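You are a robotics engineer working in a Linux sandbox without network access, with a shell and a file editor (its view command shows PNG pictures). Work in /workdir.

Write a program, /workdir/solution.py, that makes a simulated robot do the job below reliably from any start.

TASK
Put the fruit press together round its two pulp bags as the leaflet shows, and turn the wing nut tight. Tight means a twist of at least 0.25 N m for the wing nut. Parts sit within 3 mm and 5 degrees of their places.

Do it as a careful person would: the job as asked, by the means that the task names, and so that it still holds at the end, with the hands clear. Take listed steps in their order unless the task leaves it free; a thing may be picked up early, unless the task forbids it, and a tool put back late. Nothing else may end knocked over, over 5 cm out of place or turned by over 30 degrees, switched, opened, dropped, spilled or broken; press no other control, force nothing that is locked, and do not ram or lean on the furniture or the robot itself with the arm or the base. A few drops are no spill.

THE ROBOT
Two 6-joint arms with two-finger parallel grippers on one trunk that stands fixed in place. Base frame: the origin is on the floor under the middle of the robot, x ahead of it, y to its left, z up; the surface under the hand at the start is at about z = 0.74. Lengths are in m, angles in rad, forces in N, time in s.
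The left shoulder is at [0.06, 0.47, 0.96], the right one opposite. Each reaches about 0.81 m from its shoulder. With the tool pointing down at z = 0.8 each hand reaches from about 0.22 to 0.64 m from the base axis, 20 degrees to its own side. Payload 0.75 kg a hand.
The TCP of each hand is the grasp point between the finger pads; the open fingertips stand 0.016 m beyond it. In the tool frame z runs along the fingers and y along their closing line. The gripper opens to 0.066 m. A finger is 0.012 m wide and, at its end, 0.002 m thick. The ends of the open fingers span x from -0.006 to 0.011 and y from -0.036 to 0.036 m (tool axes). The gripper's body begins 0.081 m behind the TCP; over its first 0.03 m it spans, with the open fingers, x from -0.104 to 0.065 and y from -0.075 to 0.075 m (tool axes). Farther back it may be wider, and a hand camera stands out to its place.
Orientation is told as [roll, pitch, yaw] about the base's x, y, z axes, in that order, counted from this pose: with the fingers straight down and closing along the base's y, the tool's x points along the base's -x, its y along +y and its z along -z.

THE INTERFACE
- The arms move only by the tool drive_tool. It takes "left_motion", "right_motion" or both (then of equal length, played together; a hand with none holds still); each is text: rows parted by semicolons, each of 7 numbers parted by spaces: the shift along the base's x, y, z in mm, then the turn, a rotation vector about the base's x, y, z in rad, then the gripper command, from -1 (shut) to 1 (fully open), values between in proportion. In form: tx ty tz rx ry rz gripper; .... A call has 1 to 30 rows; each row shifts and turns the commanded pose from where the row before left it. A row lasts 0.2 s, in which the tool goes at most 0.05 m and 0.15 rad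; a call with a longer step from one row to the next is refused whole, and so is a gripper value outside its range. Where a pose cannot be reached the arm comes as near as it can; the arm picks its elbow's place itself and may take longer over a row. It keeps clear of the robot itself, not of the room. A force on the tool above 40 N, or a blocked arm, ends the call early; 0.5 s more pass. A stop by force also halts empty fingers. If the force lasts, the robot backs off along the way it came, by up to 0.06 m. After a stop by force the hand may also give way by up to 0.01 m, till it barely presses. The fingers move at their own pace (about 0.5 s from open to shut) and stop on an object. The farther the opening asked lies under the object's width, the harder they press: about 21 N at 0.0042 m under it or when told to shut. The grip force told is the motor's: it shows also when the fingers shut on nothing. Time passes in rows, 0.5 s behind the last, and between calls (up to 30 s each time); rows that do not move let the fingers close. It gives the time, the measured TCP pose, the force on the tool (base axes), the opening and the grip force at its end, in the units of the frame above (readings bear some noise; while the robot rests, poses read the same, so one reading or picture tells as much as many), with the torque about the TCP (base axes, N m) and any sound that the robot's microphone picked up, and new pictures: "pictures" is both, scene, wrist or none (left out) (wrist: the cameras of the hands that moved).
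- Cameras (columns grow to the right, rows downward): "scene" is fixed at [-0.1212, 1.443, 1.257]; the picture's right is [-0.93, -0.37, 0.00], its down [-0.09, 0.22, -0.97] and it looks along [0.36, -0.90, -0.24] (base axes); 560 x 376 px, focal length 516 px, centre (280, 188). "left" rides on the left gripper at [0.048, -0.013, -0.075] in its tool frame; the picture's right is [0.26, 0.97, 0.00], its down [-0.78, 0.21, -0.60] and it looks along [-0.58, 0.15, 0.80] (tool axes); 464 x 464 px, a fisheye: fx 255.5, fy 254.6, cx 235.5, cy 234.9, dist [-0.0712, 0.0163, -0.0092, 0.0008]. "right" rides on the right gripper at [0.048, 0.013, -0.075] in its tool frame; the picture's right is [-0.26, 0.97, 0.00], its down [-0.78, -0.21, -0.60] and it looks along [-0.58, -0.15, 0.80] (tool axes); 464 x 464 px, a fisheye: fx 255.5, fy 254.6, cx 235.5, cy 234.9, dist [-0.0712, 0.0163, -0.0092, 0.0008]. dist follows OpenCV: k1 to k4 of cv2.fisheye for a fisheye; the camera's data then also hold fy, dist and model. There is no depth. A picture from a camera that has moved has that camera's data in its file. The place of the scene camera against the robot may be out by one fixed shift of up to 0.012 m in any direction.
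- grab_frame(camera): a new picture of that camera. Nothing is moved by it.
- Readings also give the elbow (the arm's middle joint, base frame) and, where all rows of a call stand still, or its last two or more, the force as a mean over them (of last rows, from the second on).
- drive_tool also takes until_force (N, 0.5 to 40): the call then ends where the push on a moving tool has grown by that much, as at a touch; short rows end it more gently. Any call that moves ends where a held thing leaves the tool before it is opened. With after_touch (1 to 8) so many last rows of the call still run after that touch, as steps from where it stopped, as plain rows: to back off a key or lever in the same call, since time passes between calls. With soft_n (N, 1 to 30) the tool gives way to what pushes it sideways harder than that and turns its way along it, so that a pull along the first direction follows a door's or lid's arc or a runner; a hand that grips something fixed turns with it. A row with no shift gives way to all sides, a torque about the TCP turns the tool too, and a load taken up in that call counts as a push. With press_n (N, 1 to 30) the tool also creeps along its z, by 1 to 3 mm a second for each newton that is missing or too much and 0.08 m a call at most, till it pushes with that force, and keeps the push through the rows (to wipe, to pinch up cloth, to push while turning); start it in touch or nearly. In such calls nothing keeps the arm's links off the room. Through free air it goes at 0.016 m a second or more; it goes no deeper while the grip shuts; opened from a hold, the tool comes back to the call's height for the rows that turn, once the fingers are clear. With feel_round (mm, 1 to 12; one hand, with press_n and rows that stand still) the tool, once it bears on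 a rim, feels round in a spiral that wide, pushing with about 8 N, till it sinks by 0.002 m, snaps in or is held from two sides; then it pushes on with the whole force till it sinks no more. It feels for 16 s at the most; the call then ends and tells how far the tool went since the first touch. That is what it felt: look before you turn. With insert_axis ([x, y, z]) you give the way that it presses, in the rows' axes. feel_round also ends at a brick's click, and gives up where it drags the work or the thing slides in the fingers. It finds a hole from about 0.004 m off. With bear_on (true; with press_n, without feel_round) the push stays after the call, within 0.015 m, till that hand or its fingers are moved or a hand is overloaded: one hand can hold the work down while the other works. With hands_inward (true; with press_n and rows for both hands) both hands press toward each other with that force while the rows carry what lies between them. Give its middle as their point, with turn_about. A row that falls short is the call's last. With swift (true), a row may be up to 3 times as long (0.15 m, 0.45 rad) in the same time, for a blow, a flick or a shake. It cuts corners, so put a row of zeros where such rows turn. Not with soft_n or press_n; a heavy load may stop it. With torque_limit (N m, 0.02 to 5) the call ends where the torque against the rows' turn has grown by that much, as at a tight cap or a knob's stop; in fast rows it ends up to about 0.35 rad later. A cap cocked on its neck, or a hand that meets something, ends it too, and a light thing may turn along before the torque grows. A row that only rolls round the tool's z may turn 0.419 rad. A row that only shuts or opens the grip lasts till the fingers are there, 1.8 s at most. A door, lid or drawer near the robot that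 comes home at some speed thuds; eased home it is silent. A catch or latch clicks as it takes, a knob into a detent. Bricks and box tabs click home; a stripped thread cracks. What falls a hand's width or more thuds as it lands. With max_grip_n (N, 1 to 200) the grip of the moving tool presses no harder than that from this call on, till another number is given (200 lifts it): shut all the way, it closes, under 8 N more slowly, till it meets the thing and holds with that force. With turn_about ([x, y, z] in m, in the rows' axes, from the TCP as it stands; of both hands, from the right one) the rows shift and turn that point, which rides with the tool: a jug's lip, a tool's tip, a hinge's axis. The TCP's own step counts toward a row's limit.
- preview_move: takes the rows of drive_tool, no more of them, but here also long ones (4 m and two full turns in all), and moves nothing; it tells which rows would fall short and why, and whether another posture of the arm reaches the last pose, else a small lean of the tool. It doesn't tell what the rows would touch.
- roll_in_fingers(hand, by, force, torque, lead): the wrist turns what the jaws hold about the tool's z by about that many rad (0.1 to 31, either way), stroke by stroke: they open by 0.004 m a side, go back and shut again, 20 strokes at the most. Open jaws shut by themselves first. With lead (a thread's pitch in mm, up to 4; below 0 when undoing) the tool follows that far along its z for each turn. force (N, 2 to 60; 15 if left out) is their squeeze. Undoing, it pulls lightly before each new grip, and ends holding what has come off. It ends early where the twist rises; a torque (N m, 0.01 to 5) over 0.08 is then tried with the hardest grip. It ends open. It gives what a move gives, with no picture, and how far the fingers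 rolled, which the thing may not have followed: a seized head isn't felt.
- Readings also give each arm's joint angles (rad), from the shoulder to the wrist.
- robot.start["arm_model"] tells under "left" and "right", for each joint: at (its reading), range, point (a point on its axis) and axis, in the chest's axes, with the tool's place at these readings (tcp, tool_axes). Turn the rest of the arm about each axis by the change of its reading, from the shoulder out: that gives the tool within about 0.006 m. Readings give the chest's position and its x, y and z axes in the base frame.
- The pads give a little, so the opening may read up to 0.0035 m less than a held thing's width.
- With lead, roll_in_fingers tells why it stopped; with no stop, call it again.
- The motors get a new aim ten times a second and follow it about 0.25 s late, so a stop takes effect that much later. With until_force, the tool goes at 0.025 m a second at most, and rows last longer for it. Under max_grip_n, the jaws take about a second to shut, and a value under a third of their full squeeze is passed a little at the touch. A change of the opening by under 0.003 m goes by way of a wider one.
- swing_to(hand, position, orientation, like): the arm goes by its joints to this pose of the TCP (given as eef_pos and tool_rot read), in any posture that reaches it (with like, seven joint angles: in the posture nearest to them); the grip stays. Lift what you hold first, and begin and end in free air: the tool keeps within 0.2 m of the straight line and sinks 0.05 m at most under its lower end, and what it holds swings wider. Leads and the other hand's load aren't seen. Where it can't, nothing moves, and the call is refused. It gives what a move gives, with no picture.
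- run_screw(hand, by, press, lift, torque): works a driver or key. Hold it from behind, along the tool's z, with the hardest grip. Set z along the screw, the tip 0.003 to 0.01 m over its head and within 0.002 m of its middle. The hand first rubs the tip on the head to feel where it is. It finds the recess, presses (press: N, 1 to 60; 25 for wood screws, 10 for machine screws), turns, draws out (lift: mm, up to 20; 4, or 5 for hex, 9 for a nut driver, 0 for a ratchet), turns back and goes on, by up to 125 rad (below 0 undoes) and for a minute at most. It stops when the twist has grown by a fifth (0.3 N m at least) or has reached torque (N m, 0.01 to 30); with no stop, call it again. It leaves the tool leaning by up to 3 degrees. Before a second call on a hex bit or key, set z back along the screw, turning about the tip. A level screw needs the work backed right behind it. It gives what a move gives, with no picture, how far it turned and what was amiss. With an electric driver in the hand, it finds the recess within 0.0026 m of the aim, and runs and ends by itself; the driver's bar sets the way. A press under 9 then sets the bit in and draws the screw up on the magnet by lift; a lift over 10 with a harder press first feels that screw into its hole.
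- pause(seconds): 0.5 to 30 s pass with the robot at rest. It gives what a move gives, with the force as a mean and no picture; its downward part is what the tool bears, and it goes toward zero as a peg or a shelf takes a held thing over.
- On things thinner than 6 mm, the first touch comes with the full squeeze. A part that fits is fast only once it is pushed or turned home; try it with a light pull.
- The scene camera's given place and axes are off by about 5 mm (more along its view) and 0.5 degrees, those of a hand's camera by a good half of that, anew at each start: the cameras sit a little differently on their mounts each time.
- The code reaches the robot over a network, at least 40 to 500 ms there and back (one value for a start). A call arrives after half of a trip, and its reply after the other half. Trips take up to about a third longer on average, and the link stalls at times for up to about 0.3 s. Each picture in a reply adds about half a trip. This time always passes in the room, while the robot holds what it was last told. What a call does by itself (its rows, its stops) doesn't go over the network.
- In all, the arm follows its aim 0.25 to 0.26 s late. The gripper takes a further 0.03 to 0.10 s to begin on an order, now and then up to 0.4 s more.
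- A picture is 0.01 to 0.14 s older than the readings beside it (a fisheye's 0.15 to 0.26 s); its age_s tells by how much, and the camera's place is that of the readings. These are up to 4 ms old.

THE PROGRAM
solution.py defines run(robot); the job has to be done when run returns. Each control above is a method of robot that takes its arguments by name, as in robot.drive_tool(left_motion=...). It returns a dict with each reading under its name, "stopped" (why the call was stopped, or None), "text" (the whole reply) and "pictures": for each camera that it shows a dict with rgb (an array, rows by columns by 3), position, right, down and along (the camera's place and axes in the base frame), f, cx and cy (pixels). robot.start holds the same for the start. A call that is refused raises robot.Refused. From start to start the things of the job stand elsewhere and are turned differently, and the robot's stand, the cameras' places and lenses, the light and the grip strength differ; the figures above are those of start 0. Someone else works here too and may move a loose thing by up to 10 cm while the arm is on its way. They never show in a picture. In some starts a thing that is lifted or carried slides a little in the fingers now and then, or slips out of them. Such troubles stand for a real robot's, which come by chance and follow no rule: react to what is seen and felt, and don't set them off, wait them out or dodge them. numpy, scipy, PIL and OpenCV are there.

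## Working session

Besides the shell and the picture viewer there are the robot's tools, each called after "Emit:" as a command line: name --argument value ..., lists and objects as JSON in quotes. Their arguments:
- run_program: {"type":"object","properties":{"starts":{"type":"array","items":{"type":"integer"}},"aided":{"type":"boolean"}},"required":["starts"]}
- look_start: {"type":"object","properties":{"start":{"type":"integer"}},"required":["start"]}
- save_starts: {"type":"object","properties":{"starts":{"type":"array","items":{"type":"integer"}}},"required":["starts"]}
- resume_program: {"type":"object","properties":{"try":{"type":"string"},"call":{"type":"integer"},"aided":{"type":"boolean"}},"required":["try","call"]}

Start 0 reads:
t: 0.0
left_eef_pos: [0.278, 0.76, 1.046]
left_tool_rot: [-0.022, 0.015, 0.002]
left_force: [0.7, 0.4, -0.1]
left_wrist_torque: [0.02, 0.04, -0.02]
left_opening: 0.066
left_finger_force: 0.0
left_joint angles: [-0.925, 0.03, 0.0, 1.583, 0.0, 1.557, -0.923]
left_elbow: [0.1012, 0.525, 1.2579]
right_eef_pos: [0.3421, -0.0843, 0.9884]
right_tool_rot: [-0.018, 0.012, 0.007]
right_force: [-0.5, 0.3, 0.1]
right_wrist_torque: [0.0, 0.01, -0.01]
right_opening: 0.066
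right_finger_force: 0.1
right_joint angles: [0.939, 0.443, 0.0, 1.185, 0.002, 1.534, 0.932]
right_elbow: [0.1681, -0.3229, 1.205]
chest position: [0.0001, 0.0001, 0.9599]
chest axes: [[1.0, 0.0004, 0.0], [-0.0004, 1.0, 0.0], [0.0, 0.0, 1.0]]
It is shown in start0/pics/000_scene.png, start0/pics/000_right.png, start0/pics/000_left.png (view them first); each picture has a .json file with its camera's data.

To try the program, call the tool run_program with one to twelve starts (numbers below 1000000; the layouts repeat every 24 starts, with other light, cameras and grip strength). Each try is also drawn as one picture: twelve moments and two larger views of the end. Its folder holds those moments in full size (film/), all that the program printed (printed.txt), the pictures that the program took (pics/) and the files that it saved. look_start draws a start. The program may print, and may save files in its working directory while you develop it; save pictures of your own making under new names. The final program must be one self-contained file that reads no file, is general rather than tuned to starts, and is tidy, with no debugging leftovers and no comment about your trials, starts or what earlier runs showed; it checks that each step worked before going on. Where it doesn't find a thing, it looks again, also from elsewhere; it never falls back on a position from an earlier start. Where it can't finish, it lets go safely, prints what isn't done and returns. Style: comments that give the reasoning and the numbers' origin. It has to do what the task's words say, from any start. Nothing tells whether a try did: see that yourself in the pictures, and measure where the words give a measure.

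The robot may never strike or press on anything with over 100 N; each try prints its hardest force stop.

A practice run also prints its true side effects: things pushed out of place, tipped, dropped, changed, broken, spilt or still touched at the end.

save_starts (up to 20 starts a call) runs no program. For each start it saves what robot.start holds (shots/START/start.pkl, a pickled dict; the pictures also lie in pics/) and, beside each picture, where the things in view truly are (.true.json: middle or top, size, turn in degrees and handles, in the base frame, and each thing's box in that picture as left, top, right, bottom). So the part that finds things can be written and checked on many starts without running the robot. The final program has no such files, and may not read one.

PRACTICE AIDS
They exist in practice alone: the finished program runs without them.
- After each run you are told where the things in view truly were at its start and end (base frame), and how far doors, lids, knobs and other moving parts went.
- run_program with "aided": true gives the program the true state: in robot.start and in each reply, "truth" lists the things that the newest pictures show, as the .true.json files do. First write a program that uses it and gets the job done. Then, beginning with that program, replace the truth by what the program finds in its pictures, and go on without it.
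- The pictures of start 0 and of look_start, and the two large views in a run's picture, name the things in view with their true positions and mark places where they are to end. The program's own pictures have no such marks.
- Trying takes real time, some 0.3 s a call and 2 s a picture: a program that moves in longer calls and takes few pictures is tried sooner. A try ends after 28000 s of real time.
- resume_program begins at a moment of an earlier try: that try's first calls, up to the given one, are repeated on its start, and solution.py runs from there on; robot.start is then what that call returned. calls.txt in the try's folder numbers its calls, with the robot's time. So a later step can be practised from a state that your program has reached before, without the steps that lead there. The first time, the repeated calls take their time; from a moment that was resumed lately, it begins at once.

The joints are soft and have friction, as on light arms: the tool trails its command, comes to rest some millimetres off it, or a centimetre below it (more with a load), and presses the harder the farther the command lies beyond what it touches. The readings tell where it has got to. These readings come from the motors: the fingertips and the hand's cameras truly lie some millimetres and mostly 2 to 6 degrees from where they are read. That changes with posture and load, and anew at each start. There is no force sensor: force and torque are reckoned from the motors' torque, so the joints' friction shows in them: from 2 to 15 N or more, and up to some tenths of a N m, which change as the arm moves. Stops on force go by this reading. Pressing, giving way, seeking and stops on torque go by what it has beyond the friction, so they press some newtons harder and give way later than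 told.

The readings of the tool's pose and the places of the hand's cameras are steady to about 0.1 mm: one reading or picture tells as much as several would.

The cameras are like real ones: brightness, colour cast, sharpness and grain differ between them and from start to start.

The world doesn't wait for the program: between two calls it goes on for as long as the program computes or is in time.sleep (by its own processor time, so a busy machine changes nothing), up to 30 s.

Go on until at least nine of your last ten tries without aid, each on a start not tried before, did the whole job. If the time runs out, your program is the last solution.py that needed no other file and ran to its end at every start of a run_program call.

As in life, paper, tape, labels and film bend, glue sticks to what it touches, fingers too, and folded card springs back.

```bash
cd /workdir; ls -laR . | head -50; cat start0/pics/*.json; nproc; free -g; python3 -c "import numpy, scipy, cv2, PIL; print(numpy.__version__, scipy.__version__, cv2.__version__, PIL.__version__)"; python3 --version
```

```text
.:
total 16
drwxr-xr-x  4 agent agent 4096 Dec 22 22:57 .
drwxr-xr-x 22 root  root  4096 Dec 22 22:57 ..
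drwxr-xr-x  2 agent agent 4096 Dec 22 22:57 pics
drwxr-xr-x  3 agent agent 4096 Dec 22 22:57 start0

./pics:
total 8
drwxr-xr-x 2 agent agent 4096 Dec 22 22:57 .
drwxr-xr-x 4 agent agent 4096 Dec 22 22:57 ..

./start0:
total 12
drwxr-xr-x 3 agent agent 4096 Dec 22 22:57 .
drwxr-xr-x 4 agent agent 4096 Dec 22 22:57 ..
drwxr-xr-x 2 agent agent 4096 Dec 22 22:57 pics

./start0/pics:
total 892
drwxr-xr-x 2 agent agent   4096 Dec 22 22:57 .
drwxr-xr-x 3 agent agent   4096 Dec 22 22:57 ..
-rw-r--r-- 1 agent agent    275 Jan  1  1970 000_left.json
-rw-r--r-- 1 agent agent 230348 Jan  1  1970 000_left.png
-rw-r--r-- 1 agent agent    277 Jan  1  1970 000_right.json
-rw-r--r-- 1 agent agent 307884 Jan  1  1970 000_right.png
-rw-r--r-- 1 agent agent    195 Jan  1  1970 000_scene.json
-rw-r--r-- 1 agent agent 344886 Jan  1  1970 000_scene.png
{"position": [0.2311, 0.7479, 1.121], "right": [-0.2582, 0.9659, -0.0171], "down": [0.7857, 0.2202, 0.5781], "along": [0.5622, 0.1359, -0.8157], "f": 255.5, "cx": 235.5, "cy": 234.9, "fy": 254.6, "dist": [-0.0712, 0.0163, -0.0092, 0.0008], "model": "fisheye", "age_s": 0.186}{"position": [0.295, -0.0708, 1.0643], "right": [0.2496, 0.9681, -0.0199], "down": [0.7852, -0.1904, 0.5892], "along": [0.5667, -0.1627, -0.8078], "f": 255.5, "cx": 235.5, "cy": 234.9, "fy": 254.6, "dist": [-0.0712, 0.0163, -0.0092, 0.0008], "model": "fisheye", "age_s": 0.171}{"position": [-0.1212, 1.443, 1.257], "right": [-0.9287, -0.3709, 0.0], "down": [-0.0887, 0.222, -0.971], "along": [0.3602, -0.9017, -0.239], "f": 516.5, "cx": 280.0, "cy": 188.0, "age_s": 0.025}2
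               total        used        free      shared  buff/cache   available
Mem:               3           0           3           0           0           3
Swap:              0           0           0
2.3.5 1.16.1 4.12.0 12.3.0
Python 3.13.15
```

View /workdir/start0/pics/000_scene.png

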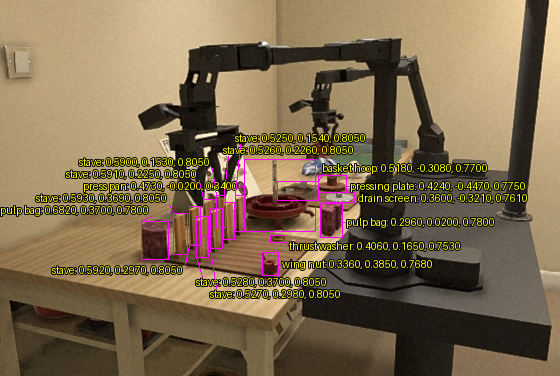

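View /workdir/start0/pics/000_right.png

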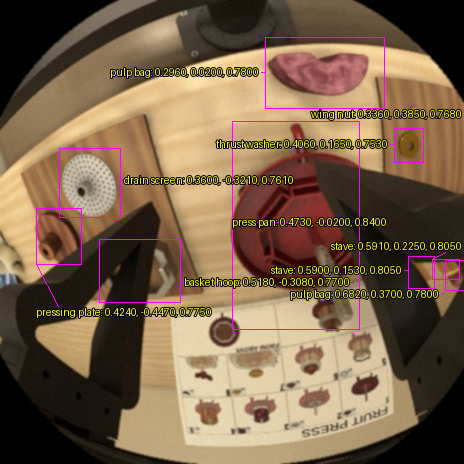

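View /workdir/start0/pics/000_left.png

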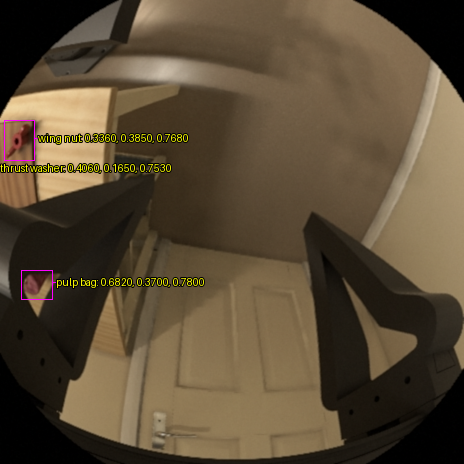

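Emit:
save_starts --starts '[0,1,2,3,4,5,6,7,8,9,10,11]'

```text
shots/0: start.pkl, pics/000_scene.true.json, pics/000_right.true.json, pics/000_left.true.json
shots/1: start.pkl, pics/000_scene.true.json, pics/000_right.true.json, pics/000_left.true.json
shots/2: start.pkl, pics/000_scene.true.json, pics/000_right.true.json, pics/000_left.true.json
shots/3: start.pkl, pics/000_scene.true.json, pics/000_right.true.json, pics/000_left.true.json
shots/4: start.pkl, pics/000_scene.true.json, pics/000_right.true.json, pics/000_left.true.json
shots/5: start.pkl, pics/000_scene.true.json, pics/000_right.true.json, pics/000_left.true.json
shots/6: start.pkl, pics/000_scene.true.json, pics/000_right.true.json, pics/000_left.true.json
shots/7: start.pkl, pics/000_scene.true.json, pics/000_right.true.json, pics/000_left.true.json
shots/8: start.pkl, pics/000_scene.true.json, pics/000_right.true.json, pics/000_left.true.json
shots/9: start.pkl, pics/000_scene.true.json, pics/000_right.true.json, pics/000_left.true.json
shots/10: start.pkl, pics/000_scene.true.json, pics/000_right.true.json, pics/000_left.true.json
shots/11: start.pkl, pics/000_scene.true.json, pics/000_right.true.json, pics/000_left.true.json
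```

Emit:
look_start --start 1

```text
t: 0.0
left_eef_pos: [0.2933, 0.2001, 1.1187]
left_tool_rot: [0.016, 0.012, 0.0]
left_force: [-0.1, -0.4, 0.3]
left_wrist_torque: [0.02, 0.01, -0.03]
left_opening: 0.066
left_finger_force: 0.2
left_joint angles: [0.859, 0.024, 0.0, 1.344, 0.0, 1.794, 0.857]
left_elbow: [0.104, 0.4189, 1.2581]
right_eef_pos: [0.3443, -0.0693, 0.9874]
right_tool_rot: [-0.021, 0.014, 0.007]
right_force: [-0.5, -0.4, -0.3]
right_wrist_torque: [0.0, -0.02, 0.01]
right_opening: 0.066
right_finger_force: 0.1
right_joint angles: [0.953, 0.501, 0.0, 1.096, 0.0, 1.571, 0.946]
right_elbow: [0.1742, -0.3099, 1.1951]
chest position: [0.0001, 0.0, 0.9599]
chest axes: [[1.0, 0.0004, 0.0], [-0.0004, 1.0, 0.0], [0.0, 0.0, 1.0]]
pictures: runs/002_start1/pics/000_scene.png, runs/002_start1/pics/000_right.png, runs/002_start1/pics/000_left.png
```

```bash
cd /workdir; ls shots/0 shots/0/pics; cat shots/0/pics/000_scene.true.json; python3 -c "
import pickle
d=pickle.load(open('shots/0/start.pkl','rb'))
for k,v in d.items():
    if k=='pictures':
        for c,p in v.items(): print(c,{a:(b if a!='rgb' else b.shape) for a,b in p.items()})
    else: print(k,':',v)
"
```

```text
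shots/0:
pics
start.pkl

shots/0/pics:
000_left.json
000_left.png
000_left.true.json
000_right.json
000_right.png
000_right.true.json
000_scene.json
000_scene.png
000_scene.true.json
{"time_s": 0.0, "things": [{"name": "press pan", "centre": [0.473, -0.02, 0.84], "size": [0.21, 0.241, 0.2], "yaw": -91.0, "tilt": 0, "foot_top_z": [0.74, 0.94], "box": [244, 159, 315, 231]}, {"name": "drain screen", "centre": [0.36, -0.321, 0.761], "size": [0.105, 0.105, 0.022], "yaw": 174.0, "tilt": 0, "foot_top_z": [0.75, 0.772], "box": [325, 192, 354, 202]}, {"name": "pulp bag", "centre": [0.682, 0.37, 0.78], "size": [0.103, 0.049, 0.08], "yaw": -34.0, "tilt": 0, "foot_top_z": [0.74, 0.82], "box": [141, 221, 168, 259]}, {"name": "pulp bag", "centre": [0.296, 0.02, 0.78], "size": [0.103, 0.049, 0.08], "yaw": -92.0, "tilt": 0, "foot_top_z": [0.74, 0.82], "box": [320, 203, 342, 237]}, {"name": "stave", "centre": [0.593, 0.369, 0.805], "size": [0.04, 0.009, 0.11], "yaw": -91.0, "tilt": 0, "foot_top_z": [0.75, 0.86], "box": [173, 213, 187, 254]}, {"name": "stave", "centre": [0.592, 0.297, 0.805], "size": [0.04, 0.009, 0.11], "yaw": -91.0, "tilt": 0, "foot_top_z": [0.75, 0.86], "box": [189, 206, 200, 245]}, {"name": "stave", "centre": [0.591, 0.225, 0.805], "size": [0.04, 0.009, 0.11], "yaw": -91.0, "tilt": 0, "foot_top_z": [0.75, 0.86], "box": [203, 199, 213, 236]}, {"name": "stave", "centre": [0.59, 0.153, 0.805], "size": [0.04, 0.009, 0.11], "yaw": -91.0, "tilt": 0, "foot_top_z": [0.75, 0.86], "box": [216, 195, 225, 227]}, {"name": "stave", "centre": [0.528, 0.37, 0.805], "size": [0.04, 0.009, 0.11], "yaw": -91.0, "tilt": 0, "foot_top_z": [0.75, 0.86], "box": [196, 216, 208, 257]}, {"name": "stave", "centre": [0.527, 0.298, 0.805], "size": [0.04, 0.009, 0.11], "yaw": -91.0, "tilt": 0, "foot_top_z":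 [0.75, 0.86], "box": [210, 208, 222, 248]}, {"name": "stave", "centre": [0.526, 0.226, 0.805], "size": [0.04, 0.009, 0.11], "yaw": -91.0, "tilt": 0, "foot_top_z": [0.75, 0.86], "box": [223, 202, 234, 239]}, {"name": "stave", "centre": [0.525, 0.154, 0.805], "size": [0.04, 0.009, 0.11], "yaw": -91.0, "tilt": 0, "foot_top_z": [0.75, 0.86], "box": [235, 195, 245, 231]}, {"name": "basket hoop", "centre": [0.518, -0.308, 0.77], "size": [0.146, 0.146, 0.041], "yaw": -93.0, "tilt": 0, "foot_top_z": [0.75, 0.791], "box": [277, 181, 318, 200]}, {"name": "pressing plate", "centre": [0.424, -0.447, 0.775], "size": [0.109, 0.109, 0.05], "yaw": -4.0, "tilt": 0, "foot_top_z": [0.75, 0.8], "box": [318, 175, 346, 192]}, {"name": "thrust washer", "centre": [0.406, 0.165, 0.753], "size": [0.042, 0.042, 0.006], "yaw": 64.0, "tilt": 0, "foot_top_z": [0.75, 0.756], "box": [270, 235, 285, 242]}, {"name": "wing nut", "centre": [0.336, 0.385, 0.768], "size": [0.089, 0.032, 0.036], "yaw": -45.0, "tilt": 0, "foot_top_z": [0.75, 0.786], "box": [262, 252, 278, 275]}]}stopped : None
text : t: 0.0
left_eef_pos: [0.278, 0.76, 1.046]
left_tool_rot: [-0.022, 0.015, 0.002]
left_force: [0.7, 0.4, -0.1]
left_wrist_torque: [0.02, 0.04, -0.02]
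left_opening: 0.066
left_finger_force: 0.0
left_joint angles: [-0.925, 0.03, 0.0, 1.583, 0.0, 1.557, -0.923]
left_elbow: [0.1012, 0.525, 1.2579]
right_eef_pos: [0.3421, -0.0843, 0.9884]
right_tool_rot: [-0.018, 0.012, 0.007]
right_force: [-0.5, 0.3, 0.1]
right_wrist_torque: [0.0, 0.01, -0.01]
right_opening: 0.066
right_finger_force: 0.1
right_joint angles: [0.939, 0.443, 0.0, 1.185, 0.002, 1.534, 0.932]
right_elbow: [0.1681, -0.3229, 1.205]
chest position: [0.0001, 0.0001, 0.9599]
chest axes: [[1.0, 0.0004, 0.0], [-0.0004, 1.0, 0.0], [0.0, 0.0, 1.0]]
t : 0.0
left_eef_pos : [0.278, 0.76, 1.046]
left_tool_rot : [-0.022, 0.015, 0.002]
left_force : [0.7, 0.4, -0.1]
left_wrist_torque : [0.02, 0.04, -0.02]
left_opening : 0.066
left_finger_force : 0.0
left_joint angles : [-0.925, 0.03, 0.0, 1.583, 0.0, 1.557, -0.923]
left_elbow : [0.1012, 0.525, 1.2579]
right_eef_pos : [0.3421, -0.0843, 0.9884]
right_tool_rot : [-0.018, 0.012, 0.007]
right_force : [-0.5, 0.3, 0.1]
right_wrist_torque : [0.0, 0.01, -0.01]
right_opening : 0.066
right_finger_force : 0.1
right_joint angles : [0.939, 0.443, 0.0, 1.185, 0.002, 1.534, 0.932]
right_elbow : [0.1681, -0.3229, 1.205]
chest position : [0.0001, 0.0001, 0.9599]
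chest axes : [[1.0, 0.0004, 0.0], [-0.0004, 1.0, 0.0], [0.0, 0.0, 1.0]]
scene {'position': array([-0.1212,  1.443 ,  1.257 ]), 'right': array([-0.9287, -0.3709,  0.    ]), 'down': array([-0.0887,  0.222 , -0.971 ]), 'along': array([ 0.3602, -0.9017, -0.239 ]), 'f': 516.5, 'cx': 280.0, 'cy': 188.0, 'age_s': 0.025, 'rgb': (376, 560, 3)}
right {'position': array([ 0.295 , -0.0708,  1.0643]), 'right': array([ 0.2496,  0.9681, -0.0199]), 'down': array([ 0.7852, -0.1904,  0.5892]), 'along': array([ 0.5667, -0.1627, -0.8078]), 'f': 255.5, 'cx': 235.5, 'cy': 234.9, 'fy': 254.6, 'dist': array([-0.0712,  0.0163, -0.0092,  0.0008]), 'model': 'fisheye', 'age_s': 0.171, 'rgb': (464, 464, 3)}
left {'position': array([0.2311, 0.7479, 1.121 ]), 'right': array([-0.2582,  0.9659, -0.0171]), 'down': array([0.7857, 0.2202, 0.5781]), 'along': array([ 0.5622,  0.1359, -0.8157]), 'f': 255.5, 'cx': 235.5, 'cy': 234.9, 'fy': 254.6, 'dist': array([-0.0712,  0.0163, -0.0092,  0.0008]), 'model': 'fisheye', 'age_s': 0.186, 'rgb': (464, 464, 3)}
arm_model : {'left': {'at': [-0.92502, 0.03037, 0.0, 1.58232, -0.00035, 1.55718, -0.92398], 'range': [[-3.05433, 3.05433], [-1.81514, 1.22173], [0.0, 0.0], [0.03491, 3.10669], [-3.05433, 3.05433], [-1.8326, 2.19911], [-3.05433, 3.05433]], 'point': [[0.06, 0.47, -0.048], [0.06, 0.47, 0.0], [0.06, 0.47, 0.0], [0.1013, 0.5248, 0.2981], [0.2216, 0.6844, 0.2897], [0.2817, 0.7642, 0.2855], [0.2799, 0.7618, 0.1808]], 'axis': [[0.0, 0.0, -1.0], [-0.7986, 0.6019, 0.0], [0.0, 0.0, 0.0], [-0.7986, 0.6019, 0.0], [-0.6013, -0.7979, 0.042], [-0.7986, 0.6019, 0.0003], [0.0173, 0.0225, 0.9996]], 'slides': [False, False, False, False, False, False, False], 'tcp': [0.2783, 0.7597, 0.0858], 'tool_axes': [[-0.9999, -0.0016, 0.0165], [-0.002, 0.9997, -0.0225], [-0.0165, -0.0225,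 -0.9996]]}, 'right': {'at': [0.93899, 0.44331, 0.0, 1.18508, 0.00087, 1.53467, 0.93218], 'range': [[-3.05433, 3.05433], [-1.81514, 1.22173], [0.0, 0.0], [0.03491, 3.10669], [-3.05433, 3.05433], [-1.8326, 2.19911], [-3.05433, 3.05433]], 'point': [[0.06, -0.47, -0.0481], [0.06, -0.47, 0.0], [0.06, -0.47, 0.0], [0.1678, -0.3227, 0.2454], [0.2857, -0.1616, 0.2339], [0.3447, -0.0811, 0.2282], [0.3433, -0.0828, 0.1234]], 'axis': [[0.0, 0.0, 1.0], [-0.8069, 0.5907, 0.0], [0.0, 0.0, 0.0], [-0.8069, 0.5907, 0.0], [0.5897, 0.8056, -0.0576], [-0.8069, 0.5907, 0.0009], [-0.0134, -0.0168, -0.9998]], 'slides': [False, False, False, False, False, False, False], 'tcp': [0.3421, -0.0844, 0.0285], 'tool_axes': [[-0.9999, -0.0058, 0.0127], [-0.006, 0.9998, -0.0168], [-0.0126, -0.0168, -0.9998]]}}
```

View /workdir/runs/002_start1/pics/000_scene.png

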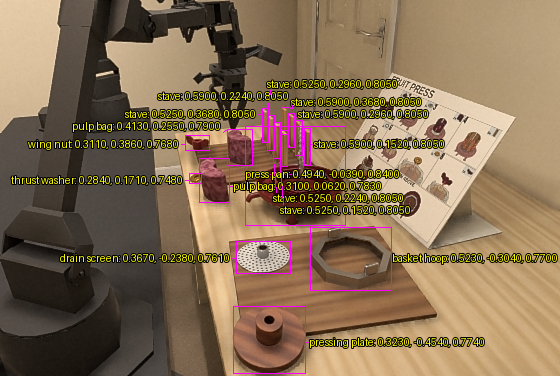

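Emit:
save_starts --starts '[12,13,14,15,16,17,18,19,20,21,22,23]'

```text
shots/12: start.pkl, pics/000_scene.true.json, pics/000_right.true.json, pics/000_left.true.json
shots/13: start.pkl, pics/000_scene.true.json, pics/000_right.true.json, pics/000_left.true.json
shots/14: start.pkl, pics/000_scene.true.json, pics/000_right.true.json, pics/000_left.true.json
shots/15: start.pkl, pics/000_scene.true.json, pics/000_right.true.json, pics/000_left.true.json
shots/16: start.pkl, pics/000_scene.true.json, pics/000_right.true.json, pics/000_left.true.json
shots/17: start.pkl, pics/000_scene.true.json, pics/000_right.true.json, pics/000_left.true.json
shots/18: start.pkl, pics/000_scene.true.json, pics/000_right.true.json, pics/000_left.true.json
shots/19: start.pkl, pics/000_scene.true.json, pics/000_right.true.json, pics/000_left.true.json
shots/20: start.pkl, pics/000_scene.true.json, pics/000_right.true.json, pics/000_left.true.json
shots/21: start.pkl, pics/000_scene.true.json, pics/000_right.true.json, pics/000_left.true.json
shots/22: start.pkl, pics/000_scene.true.json, pics/000_right.true.json, pics/000_left.true.json
shots/23: start.pkl, pics/000_scene.true.json, pics/000_right.true.json, pics/000_left.true.json
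```

```bash
cd /workdir; mkdir -p v dev; cat > dev/montage.py <<'E'
import pickle,numpy as np,cv2,sys
from PIL import Image
for k in range(2):
    ims=[]
    for s in range(12*k,12*k+12):
        d=pickle.load(open(f'shots/{s}/start.pkl','rb'))
        im=d['pictures']['scene']['rgb'].copy()
        cv2.putText(im,str(s),(5,25),0,0.9,(255,255,0),2)
        im=cv2.resize(im,(560,376))
        ims.append(im)
    M=np.vstack([np.hstack(ims[i*3:i*3+3]) for i in range(4)])
    Image.fromarray(M).save(f'v/scenes{k}.png')
E
python3 dev/montage.py
python3 - <<'E'
import json,pickle,numpy as np
for s in range(24):
    T={}
    for c in ['scene','left','right']:
        for t in json.load(open(f'/workdir/shots/{s}/pics/000_{c}.true.json'))['things']:
            T[(t['name'],tuple(t['centre']))]=t
    d=pickle.load(open(f'/workdir/shots/{s}/start.pkl','rb'))
    print('---',s,'L',d['left_eef_pos'],'R',d['right_eef_pos'],'cam',d['pictures']['scene']['position'],d['pictures']['scene']['f'],d['pictures']['left']['f'],d['chest position'])
    st=[t for t in T.values() if t['name']=='stave']
    print('   staves',len(st),[t['centre'][:2] for t in st][:8:7],st[0]['yaw'],st[0]['size'],st[0]['foot_top_z'])
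    print('  ','; '.join(f"{t['name']} {t['centre']} y{t['yaw']} t{t['tilt']}" for t in sorted(T.values(),key=lambda t:t['name']) if t['name']!='stave'))
E
```

```text
--- 0 L [0.278, 0.76, 1.046] R [0.3421, -0.0843, 0.9884] cam [-0.1212  1.443   1.257 ] 516.5 255.5 [0.0001, 0.0001, 0.9599]
   staves 8 [[0.593, 0.369], [0.525, 0.154]] -91.0 [0.04, 0.009, 0.11] [0.75, 0.86]
   basket hoop [0.518, -0.308, 0.77] y-93.0 t0; drain screen [0.36, -0.321, 0.761] y174.0 t0; press pan [0.473, -0.02, 0.84] y-91.0 t0; pressing plate [0.424, -0.447, 0.775] y-4.0 t0; pulp bag [0.682, 0.37, 0.78] y-34.0 t0; pulp bag [0.296, 0.02, 0.78] y-92.0 t0; thrust washer [0.406, 0.165, 0.753] y64.0 t0; wing nut [0.336, 0.385, 0.768] y-45.0 t0
--- 1 L [0.2933, 0.2001, 1.1187] R [0.3443, -0.0693, 0.9874] cam [ 0.2095 -0.9365  1.2616] 437.1 255.5 [0.0001, 0.0, 0.9599]
   staves 8 [[0.59, 0.368], [0.525, 0.152]] -90.0 [0.04, 0.009, 0.11] [0.75, 0.86]
   basket hoop [0.523, -0.304, 0.77] y98.0 t0; drain screen [0.367, -0.238, 0.761] y85.0 t0; press pan [0.494, -0.039, 0.84] y-91.0 t0; pressing plate [0.323, -0.454, 0.774] y-38.0 t10; pulp bag [0.31, 0.062, 0.783] y101.0 t8; pulp bag [0.413, 0.255, 0.79] y103.0 t0; thrust washer [0.284, 0.171, 0.748] y-133.0 t16; wing nut [0.311, 0.386, 0.768] y135.0 t0
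--- 2 L [0.4031, 0.3493, 1.0751] R [0.3483, -0.0471, 0.9876] cam [0.3048 0.969  1.2871] 418.8 255.5 [0.0, -0.0001, 0.96]
   staves 8 [[0.54, 0.418], [0.475, 0.202]] -90.0 [0.04, 0.009, 0.11] [0.75, 0.86]
   basket hoop [0.48, -0.225, 0.77] y-90.0 t0; drain screen [0.277, -0.183, 0.761] y-133.0 t0; press pan [0.45, 0.02, 0.84] y-90.0 t0; pressing plate [0.337, -0.416, 0.774] y10.0 t10; pulp bag [0.623, 0.427, 0.78] y0.0 t0; pulp bag [0.365, 0.196, 0.79] y84.0 t0; thrust washer [0.393, 0.544, 0.743] y-178.0 t0; wing nut [0.455, 0.484, 0.758] y-8.0 t0
--- 3 L [0.3495, 0.3833, 1.0457] R [0.3498, -0.0297, 0.9868] cam [0.0387 0.8925 1.1091] 501.2 255.5 [0.0002, 0.0002, 0.9599]
   staves 8 [[0.64, 0.468], [0.575, 0.252]] -90.0 [0.04, 0.009, 0.11] [0.75, 0.86]
   basket hoop [0.622, -0.257, 0.77] y-116.0 t0; drain screen [0.438, -0.191, 0.761] y-180.0 t0; press pan [0.534, 0.061, 0.84] y-91.0 t0; pressing plate [0.375, -0.378, 0.772] y12.0 t8; pulp bag [0.722, 0.46, 0.78] y138.0 t0; pulp bag [0.476, 0.422, 0.79] y120.0 t0; thrust washer [0.347, 0.127, 0.743] y-164.0 t0; wing nut [0.404, 0.522, 0.763] y8.0 t22
--- 4 L [0.3736, 0.2488, 1.0249] R [0.3418, -0.0828, 0.989] cam [ 0.1927 -0.939   1.2929] 426.2 255.5 [0.0002, 0.0, 0.9601]
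   staves 8 [[0.64, 0.318], [0.575, 0.102]] -90.0 [0.04, 0.009, 0.11] [0.75, 0.86]
   basket hoop [0.587, -0.364, 0.77] y82.0 t0; drain screen [0.366, -0.319, 0.761] y105.0 t0; press pan [0.51, -0.075, 0.84] y98.0 t0; pressing plate [0.38, -0.504, 0.775] y-30.0 t0; pulp bag [0.477, 0.369, 0.788] y-112.0 t9; pulp bag [0.481, 0.192, 0.79] y-103.0 t0; thrust washer [0.327, 0.154, 0.743] y-66.0 t0; wing nut [0.652, 0.396, 0.758] y-43.0 t0
--- 5 L [0.4578, 0.3298, 1.0099] R [0.2855, -0.0333, 1.0229] cam [0.0338 0.7638 1.1673] 448.2 255.5 [0.0, -0.0, 0.96]
   staves 8 [[0.593, 0.37], [0.528, 0.154]] -90.0 [0.04, 0.009, 0.11] [0.75, 0.86]
   basket hoop [0.527, -0.341, 0.77] y-105.0 t0; drain screen [0.302, -0.247, 0.761] y-168.0 t0; press pan [0.492, -0.017, 0.84] y-85.0 t0; pressing plate [0.324, -0.434, 0.775] y145.0 t0; pulp bag [0.324, 0.33, 0.79] y145.0 t0; pulp bag [0.673, 0.286, 0.78] y147.0 t0; thrust washer [0.305, -0.085, 0.743] y-164.0 t0; wing nut [0.469, 0.423, 0.758] y-4.0 t0
--- 6 L [0.3037, 0.184, 1.1148] R [0.3342, -0.1125, 0.9886] cam [-0.2573  0.4778  1.2704] 493.0 255.5 [0.0, -0.0, 0.9599]
   staves 8 [[0.59, 0.268], [0.525, 0.052]] -90.0 [0.04, 0.009, 0.11] [0.75, 0.86]
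   basket hoop [0.53, -0.386, 0.77] y-91.0 t0; drain screen [0.344, -0.338, 0.761] y-104.0 t0; press pan [0.458, -0.133, 0.84] y-93.0 t0; pressing plate [0.43, -0.562, 0.775] y-131.0 t0; pulp bag [0.682, 0.189, 0.78] y-66.0 t0; pulp bag [0.323, 0.17, 0.79] y-124.0 t0; thrust washer [0.417, 0.322, 0.749] y-122.0 t16; wing nut [0.33, 0.303, 0.768] y78.0 t0
--- 7 L [0.4442, 0.3333, 1.0283] R [0.3506, -0.0127, 0.9868] cam [0.0699 0.8133 1.1973] 440.5 255.5 [-0.0001, -0.0001, 0.96]
   staves 8 [[0.59, 0.368], [0.525, 0.152]] -90.0 [0.04, 0.009, 0.11] [0.75, 0.86]
   basket hoop [0.542, -0.265, 0.77] y-178.0 t0; drain screen [0.335, -0.228, 0.761] y-78.0 t0; press pan [0.475, -0.023, 0.84] y-93.0 t0; pressing plate [0.452, -0.441, 0.775] y55.0 t0; pulp bag [0.327, 0.38, 0.79] y-157.0 t0; pulp bag [0.668, 0.405, 0.78] y87.0 t0; thrust washer [0.27, -0.105, 0.743] y-97.0 t0; wing nut [0.46, 0.445, 0.758] y-162.0 t0
--- 8 L [0.3632, 0.2915, 1.0828] R [0.2869, -0.0237, 1.063] cam [0.0152 0.8909 1.3137] 476.7 255.5 [-0.0001, -0.0, 0.9599]
   staves 8 [[0.59, 0.418], [0.525, 0.202]] -90.0 [0.04, 0.009, 0.11] [0.75, 0.86]
   basket hoop [0.528, -0.353, 0.77] y103.0 t0; drain screen [0.324, -0.199, 0.761] y-126.0 t0; press pan [0.5, 0.02, 0.84] y-90.0 t0; pressing plate [0.364, -0.404, 0.775] y-83.0 t0; pulp bag [0.284, 0.432, 0.787] y139.0 t16; pulp bag [0.334, 0.102, 0.78] y95.0 t0; thrust washer [0.438, 0.406, 0.753] y-164.0 t0; wing nut [0.597, 0.501, 0.758] y-38.0 t0
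--- 9 L [0.359, 0.2665, 1.0584] R [0.2798, -0.0701, 1.0563] cam [ 0.2689 -1.2037  1.294 ] 516.5 255.5 [0.0, -0.0001, 0.9599]
   staves 8 [[0.64, 0.418], [0.575, 0.202]] -90.0 [0.04, 0.009, 0.11] [0.75, 0.86]
   basket hoop [0.621, -0.337, 0.77] y-86.0 t0; drain screen [0.42, -0.239, 0.761] y91.0 t0; press pan [0.538, 0.01, 0.84] y-91.0 t0; pressing plate [0.393, -0.402, 0.775] y11.0 t0; pulp bag [0.541, 0.497, 0.78] y-162.0 t0; pulp bag [0.482, 0.204, 0.79] y113.0 t0; thrust washer [0.328, 0.141, 0.743] y174.0 t0; wing nut [0.379, 0.391, 0.768] y34.0 t0
--- 10 L [0.3172, 0.158, 1.071] R [0.3349, -0.1093, 0.9882] cam [ 0.0015 -0.9192  1.0883] 452.0 255.5 [0.0, -0.0001, 0.9601]
   staves 8 [[0.54, 0.318], [0.475, 0.102]] -90.0 [0.04, 0.009, 0.11] [0.75, 0.86]
   basket hoop [0.48, -0.325, 0.77] y-90.0 t0; drain screen [0.279, -0.293, 0.761] y12.0 t0; press pan [0.436, -0.092, 0.84] y-87.0 t0; pressing plate [0.328, -0.513, 0.774] y-76.0 t10; pulp bag [0.374, 0.295, 0.79] y-95.0 t0; pulp bag [0.481, 0.397, 0.78] y4.0 t0; thrust washer [0.287, 0.063, 0.752] y-94.0 t27; wing nut [0.398, 0.128, 0.768] y124.0 t0
--- 11 L [0.3909, 0.3035, 1.0532] R [0.283, -0.0544, 1.0275] cam [0.3569 0.8767 1.2423] 428.0 255.5 [0.0001, 0.0001, 0.96]
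   staves 8 [[0.59, 0.368], [0.525, 0.152]] -90.0 [0.04, 0.009, 0.11] [0.75, 0.86]
   basket hoop [0.525, -0.298, 0.77] y-88.0 t0; drain screen [0.373, -0.283, 0.761] y-164.0 t0; press pan [0.476, -0.036, 0.84] y-82.0 t0; pressing plate [0.381, -0.512, 0.772] y3.0 t7; pulp bag [0.427, 0.228, 0.79] y-56.0 t0; pulp bag [0.69, 0.342, 0.78] y-51.0 t0; thrust washer [0.292, 0.133, 0.75] y-121.0 t21; wing nut [0.377, 0.426, 0.758] y-173.0 t0
--- 12 L [0.4056, 0.2803, 1.0294] R [0.3418, -0.0836, 0.9878] cam [ 0.1691 -1.1281  1.4263] 516.5 255.5 [-0.0001, 0.0001, 0.9597]
   staves 8 [[0.639, 0.417], [0.574, 0.201]] -90.0 [0.04, 0.009, 0.11] [0.75, 0.86]
   basket hoop [0.589, -0.278, 0.77] y-14.0 t0; drain screen [0.361, -0.139, 0.761] y4.0 t0; press pan [0.55, 0.02, 0.84] y-90.0 t0; pressing plate [0.358, -0.389, 0.775] y-57.0 t0; pulp bag [0.497, 0.443, 0.79] y-139.0 t0; pulp bag [0.727, 0.339, 0.78] y-127.0 t0; thrust washer [0.349, -0.027, 0.743] y138.0 t0; wing nut [0.42, 0.264, 0.768] y-155.0 t0
--- 13 L [0.3208, 0.7199, 0.9812] R [0.326, -0.1347, 0.99] cam [-0.0395 -1.2753  1.4791] 516.5 255.5 [-0.0001, -0.0001, 0.96]
   staves 8 [[0.57, 0.27], [0.506, 0.054]] -90.0 [0.04, 0.009, 0.11] [0.75, 0.86]
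   basket hoop [0.514, -0.391, 0.77] y-93.0 t0; drain screen [0.342, -0.412, 0.761] y-102.0 t0; press pan [0.434, -0.131, 0.84] y84.0 t0; pressing plate [0.324, -0.593, 0.771] y-91.0 t7; pulp bag [0.42, 0.334, 0.78] y4.0 t0; pulp bag [0.366, 0.125, 0.79] y91.0 t0; thrust washer [0.302, 0.229, 0.753] y107.0 t0; wing nut [0.672, 0.255, 0.758] y-142.0 t0
--- 14 L [0.433, 0.3899, 1.0446] R [0.3431, -0.0782, 0.9881] cam [ 0.2221 -1.173   1.4274] 516.5 255.5 [0.0001, -0.0001, 0.9601]
   staves 8 [[0.632, 0.423], [0.577, 0.204]] -87.0 [0.04, 0.009, 0.11] [0.75, 0.86]
   basket hoop [0.6, -0.307, 0.77] y59.0 t0; drain screen [0.407, -0.236, 0.761] y86.0 t0; press pan [0.543, 0.03, 0.84] y-90.0 t0; pressing plate [0.371, -0.414, 0.774] y40.0 t10; pulp bag [0.497, 0.481, 0.786] y-76.0 t9; pulp bag [0.471, 0.24, 0.79] y150.0 t0; thrust washer [0.337, 0.101, 0.743] y-52.0 t0; wing nut [0.328, 0.348, 0.762] y78.0 t22
--- 15 L [0.3539, 0.2923, 1.0541] R [0.3454, -0.068, 1.03] cam [0.1001 0.9308 1.1693] 495.9 255.5 [0.0002, -0.0001, 0.9599]
   staves 8 [[0.64, 0.418], [0.575, 0.202]] -90.0 [0.04, 0.009, 0.11] [0.75, 0.86]
   basket hoop [0.574, -0.277, 0.77] y-97.0 t0; drain screen [0.411, -0.225, 0.761] y83.0 t0; press pan [0.525, 0.017, 0.84] y83.0 t0; pressing plate [0.372, -0.363, 0.775] y52.0 t0; pulp bag [0.479, 0.528, 0.765] y165.0 t90; pulp bag [0.526, 0.237, 0.79] y-91.0 t0; thrust washer [0.325, 0.419, 0.743] y16.0 t0; wing nut [0.394, 0.315, 0.768] y29.0 t0
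--- 16 L [0.4072, 0.272, 1.0547] R [0.2778, -0.0755, 1.0513] cam [ 0.0255 -0.9869  1.1659] 470.5 255.5 [-0.0, 0.0, 0.96]
   staves 8 [[0.59, 0.368], [0.525, 0.152]] -90.0 [0.04, 0.009, 0.11] [0.75, 0.86]
   basket hoop [0.529, -0.359, 0.77] y-4.0 t0; drain screen [0.335, -0.354, 0.761] y-39.0 t0; press pan [0.499, -0.016, 0.84] y-90.0 t0; pressing plate [0.345, -0.537, 0.772] y-47.0 t8; pulp bag [0.466, 0.298, 0.79] y-71.0 t0; pulp bag [0.326, -0.034, 0.78] y-96.0 t0; thrust washer [0.287, -0.134, 0.743] y-81.0 t0; wing nut [0.52, 0.429, 0.758] y-1.0 t0
--- 17 L [0.2904, 0.7486, 0.981] R [0.3459, -0.0624, 0.9879] cam [-0.2696  0.9203  1.2462] 512.3 255.5 [-0.0, 0.0, 0.96]
   staves 8 [[0.59, 0.368], [0.525, 0.152]] -90.0 [0.04, 0.009, 0.11] [0.75, 0.86]
   basket hoop [0.579, -0.378, 0.77] y-41.0 t0; drain screen [0.374, -0.286, 0.761] y73.0 t0; press pan [0.505, -0.022, 0.84] y-87.0 t0; pressing plate [0.336, -0.438, 0.775] y153.0 t0; pulp bag [0.467, 0.441, 0.78] y175.0 t0; pulp bag [0.391, 0.26, 0.79] y91.0 t0; thrust washer [0.404, 0.363, 0.753] y-147.0 t0; wing nut [0.301, 0.093, 0.758] y34.0 t0
--- 18 L [0.4169, 0.311, 1.0571] R [0.2834, -0.0507, 1.0674] cam [-0.1786 -1.0857  1.3953] 516.5 255.5 [0.0, 0.0, 0.96]
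   staves 8 [[0.59, 0.368], [0.525, 0.152]] -90.0 [0.04, 0.009, 0.11] [0.75, 0.86]
   basket hoop [0.554, -0.391, 0.77] y142.0 t0; drain screen [0.35, -0.256, 0.761] y-163.0 t0; press pan [0.48, -0.027, 0.84] y-98.0 t0; pressing plate [0.342, -0.466, 0.774] y59.0 t10; pulp bag [0.417, 0.184, 0.79] y80.0 t0; pulp bag [0.526, 0.442, 0.78] y-170.0 t0; thrust washer [0.314, 0.215, 0.753] y-77.0 t0; wing nut [0.301, 0.323, 0.768] y112.0 t0
--- 19 L [0.37, 0.243, 1.0551] R [0.2775, -0.0802, 1.0634] cam [0.0646 0.8657 1.1085] 473.3 255.5 [-0.0, -0.0, 0.9601]
   staves 8 [[0.64, 0.418], [0.575, 0.202]] -90.0 [0.04, 0.009, 0.11] [0.75, 0.86]
   basket hoop [0.592, -0.33, 0.77] y0.0 t0; drain screen [0.415, -0.25, 0.761] y-114.0 t0; press pan [0.561, 0.025, 0.84] y-91.0 t0; pressing plate [0.348, -0.396, 0.775] y-76.0 t0; pulp bag [0.489, 0.448, 0.79] y7.0 t0; pulp bag [0.381, -0.016, 0.78] y-99.0 t0; thrust washer [0.37, 0.181, 0.753] y116.0 t0; wing nut [0.372, 0.444, 0.768] y-88.0 t0
--- 20 L [0.4154, 0.2884, 1.0434] R [0.3456, -0.0674, 0.9879] cam [ 0.3024 -0.9362  1.3111] 419.3 255.5 [-0.0002, -0.0, 0.9601]
   staves 8 [[0.588, 0.37], [0.515, 0.157]] -92.0 [0.04, 0.009, 0.11] [0.75, 0.86]
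   basket hoop [0.608, -0.39, 0.77] y-162.0 t0; drain screen [0.348, -0.28, 0.761] y-137.0 t0; press pan [0.49, -0.036, 0.84] y-86.0 t0; pressing plate [0.376, -0.464, 0.775] y-113.0 t0; pulp bag [0.434, 0.34, 0.79] y-92.0 t0; pulp bag [0.429, 0.196, 0.79] y-92.0 t0; thrust washer [0.309, 0.228, 0.753] y-33.0 t0; wing nut [0.33, 0.399, 0.768] y36.0 t0
--- 21 L [0.3305, 0.1243, 1.0528] R [0.2767, -0.0826, 1.0585] cam [ 0.0858 -1.0525  1.2826] 406.8 255.5 [0.0001, -0.0, 0.96]
   staves 8 [[0.534, 0.267], [0.458, 0.055]] -93.0 [0.04, 0.009, 0.11] [0.75, 0.86]
   basket hoop [0.514, -0.484, 0.77] y56.0 t0; drain screen [0.283, -0.386, 0.761] y160.0 t0; press pan [0.439, -0.131, 0.84] y86.0 t0; pressing plate [0.332, -0.633, 0.771] y-45.0 t7; pulp bag [0.599, 0.337, 0.78] y-173.0 t0; pulp bag [0.618, 0.202, 0.78] y169.0 t0; thrust washer [0.35, 0.119, 0.753] y30.0 t0; wing nut [0.331, 0.277, 0.768] y112.0 t0
--- 22 L [0.4375, 0.2917, 1.0202] R [0.2834, -0.0547, 1.0651] cam [ 0.0021 -1.1147  1.3067] 516.5 255.5 [0.0001, 0.0, 0.9602]
   staves 8 [[0.639, 0.421], [0.566, 0.207]] -92.0 [0.04, 0.009, 0.11] [0.75, 0.86]
   basket hoop [0.6, -0.352, 0.77] y-161.0 t0; drain screen [0.415, -0.217, 0.761] y88.0 t0; press pan [0.567, -0.003, 0.84] y-91.0 t0; pressing plate [0.393, -0.372, 0.775] y138.0 t0; pulp bag [0.484, 0.442, 0.79] y91.0 t0; pulp bag [0.736, 0.353, 0.78] y-72.0 t0; thrust washer [0.385, 0.088, 0.743] y92.0 t0; wing nut [0.327, 0.205, 0.763] y-141.0 t28
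--- 23 L [0.3604, 0.2588, 1.0271] R [0.3467, -0.0626, 1.0256] cam [ 0.3492 -0.8125  1.2867] 410.8 255.5 [0.0003, -0.0001, 0.9598]
   staves 8 [[0.59, 0.468], [0.525, 0.252]] -90.0 [0.04, 0.009, 0.11] [0.75, 0.86]
   basket hoop [0.568, -0.268, 0.77] y28.0 t0; drain screen [0.305, -0.042, 0.757] y-80.0 t7; press pan [0.507, 0.062, 0.84] y-88.0 t0; pressing plate [0.385, -0.356, 0.774] y-18.0 t10; pulp bag [0.442, 0.488, 0.79] y134.0 t0; pulp bag [0.404, 0.324, 0.79] y114.0 t0; thrust washer [0.276, 0.428, 0.743] y32.0 t0; wing nut [0.308, 0.102, 0.758] y153.0 t0
```

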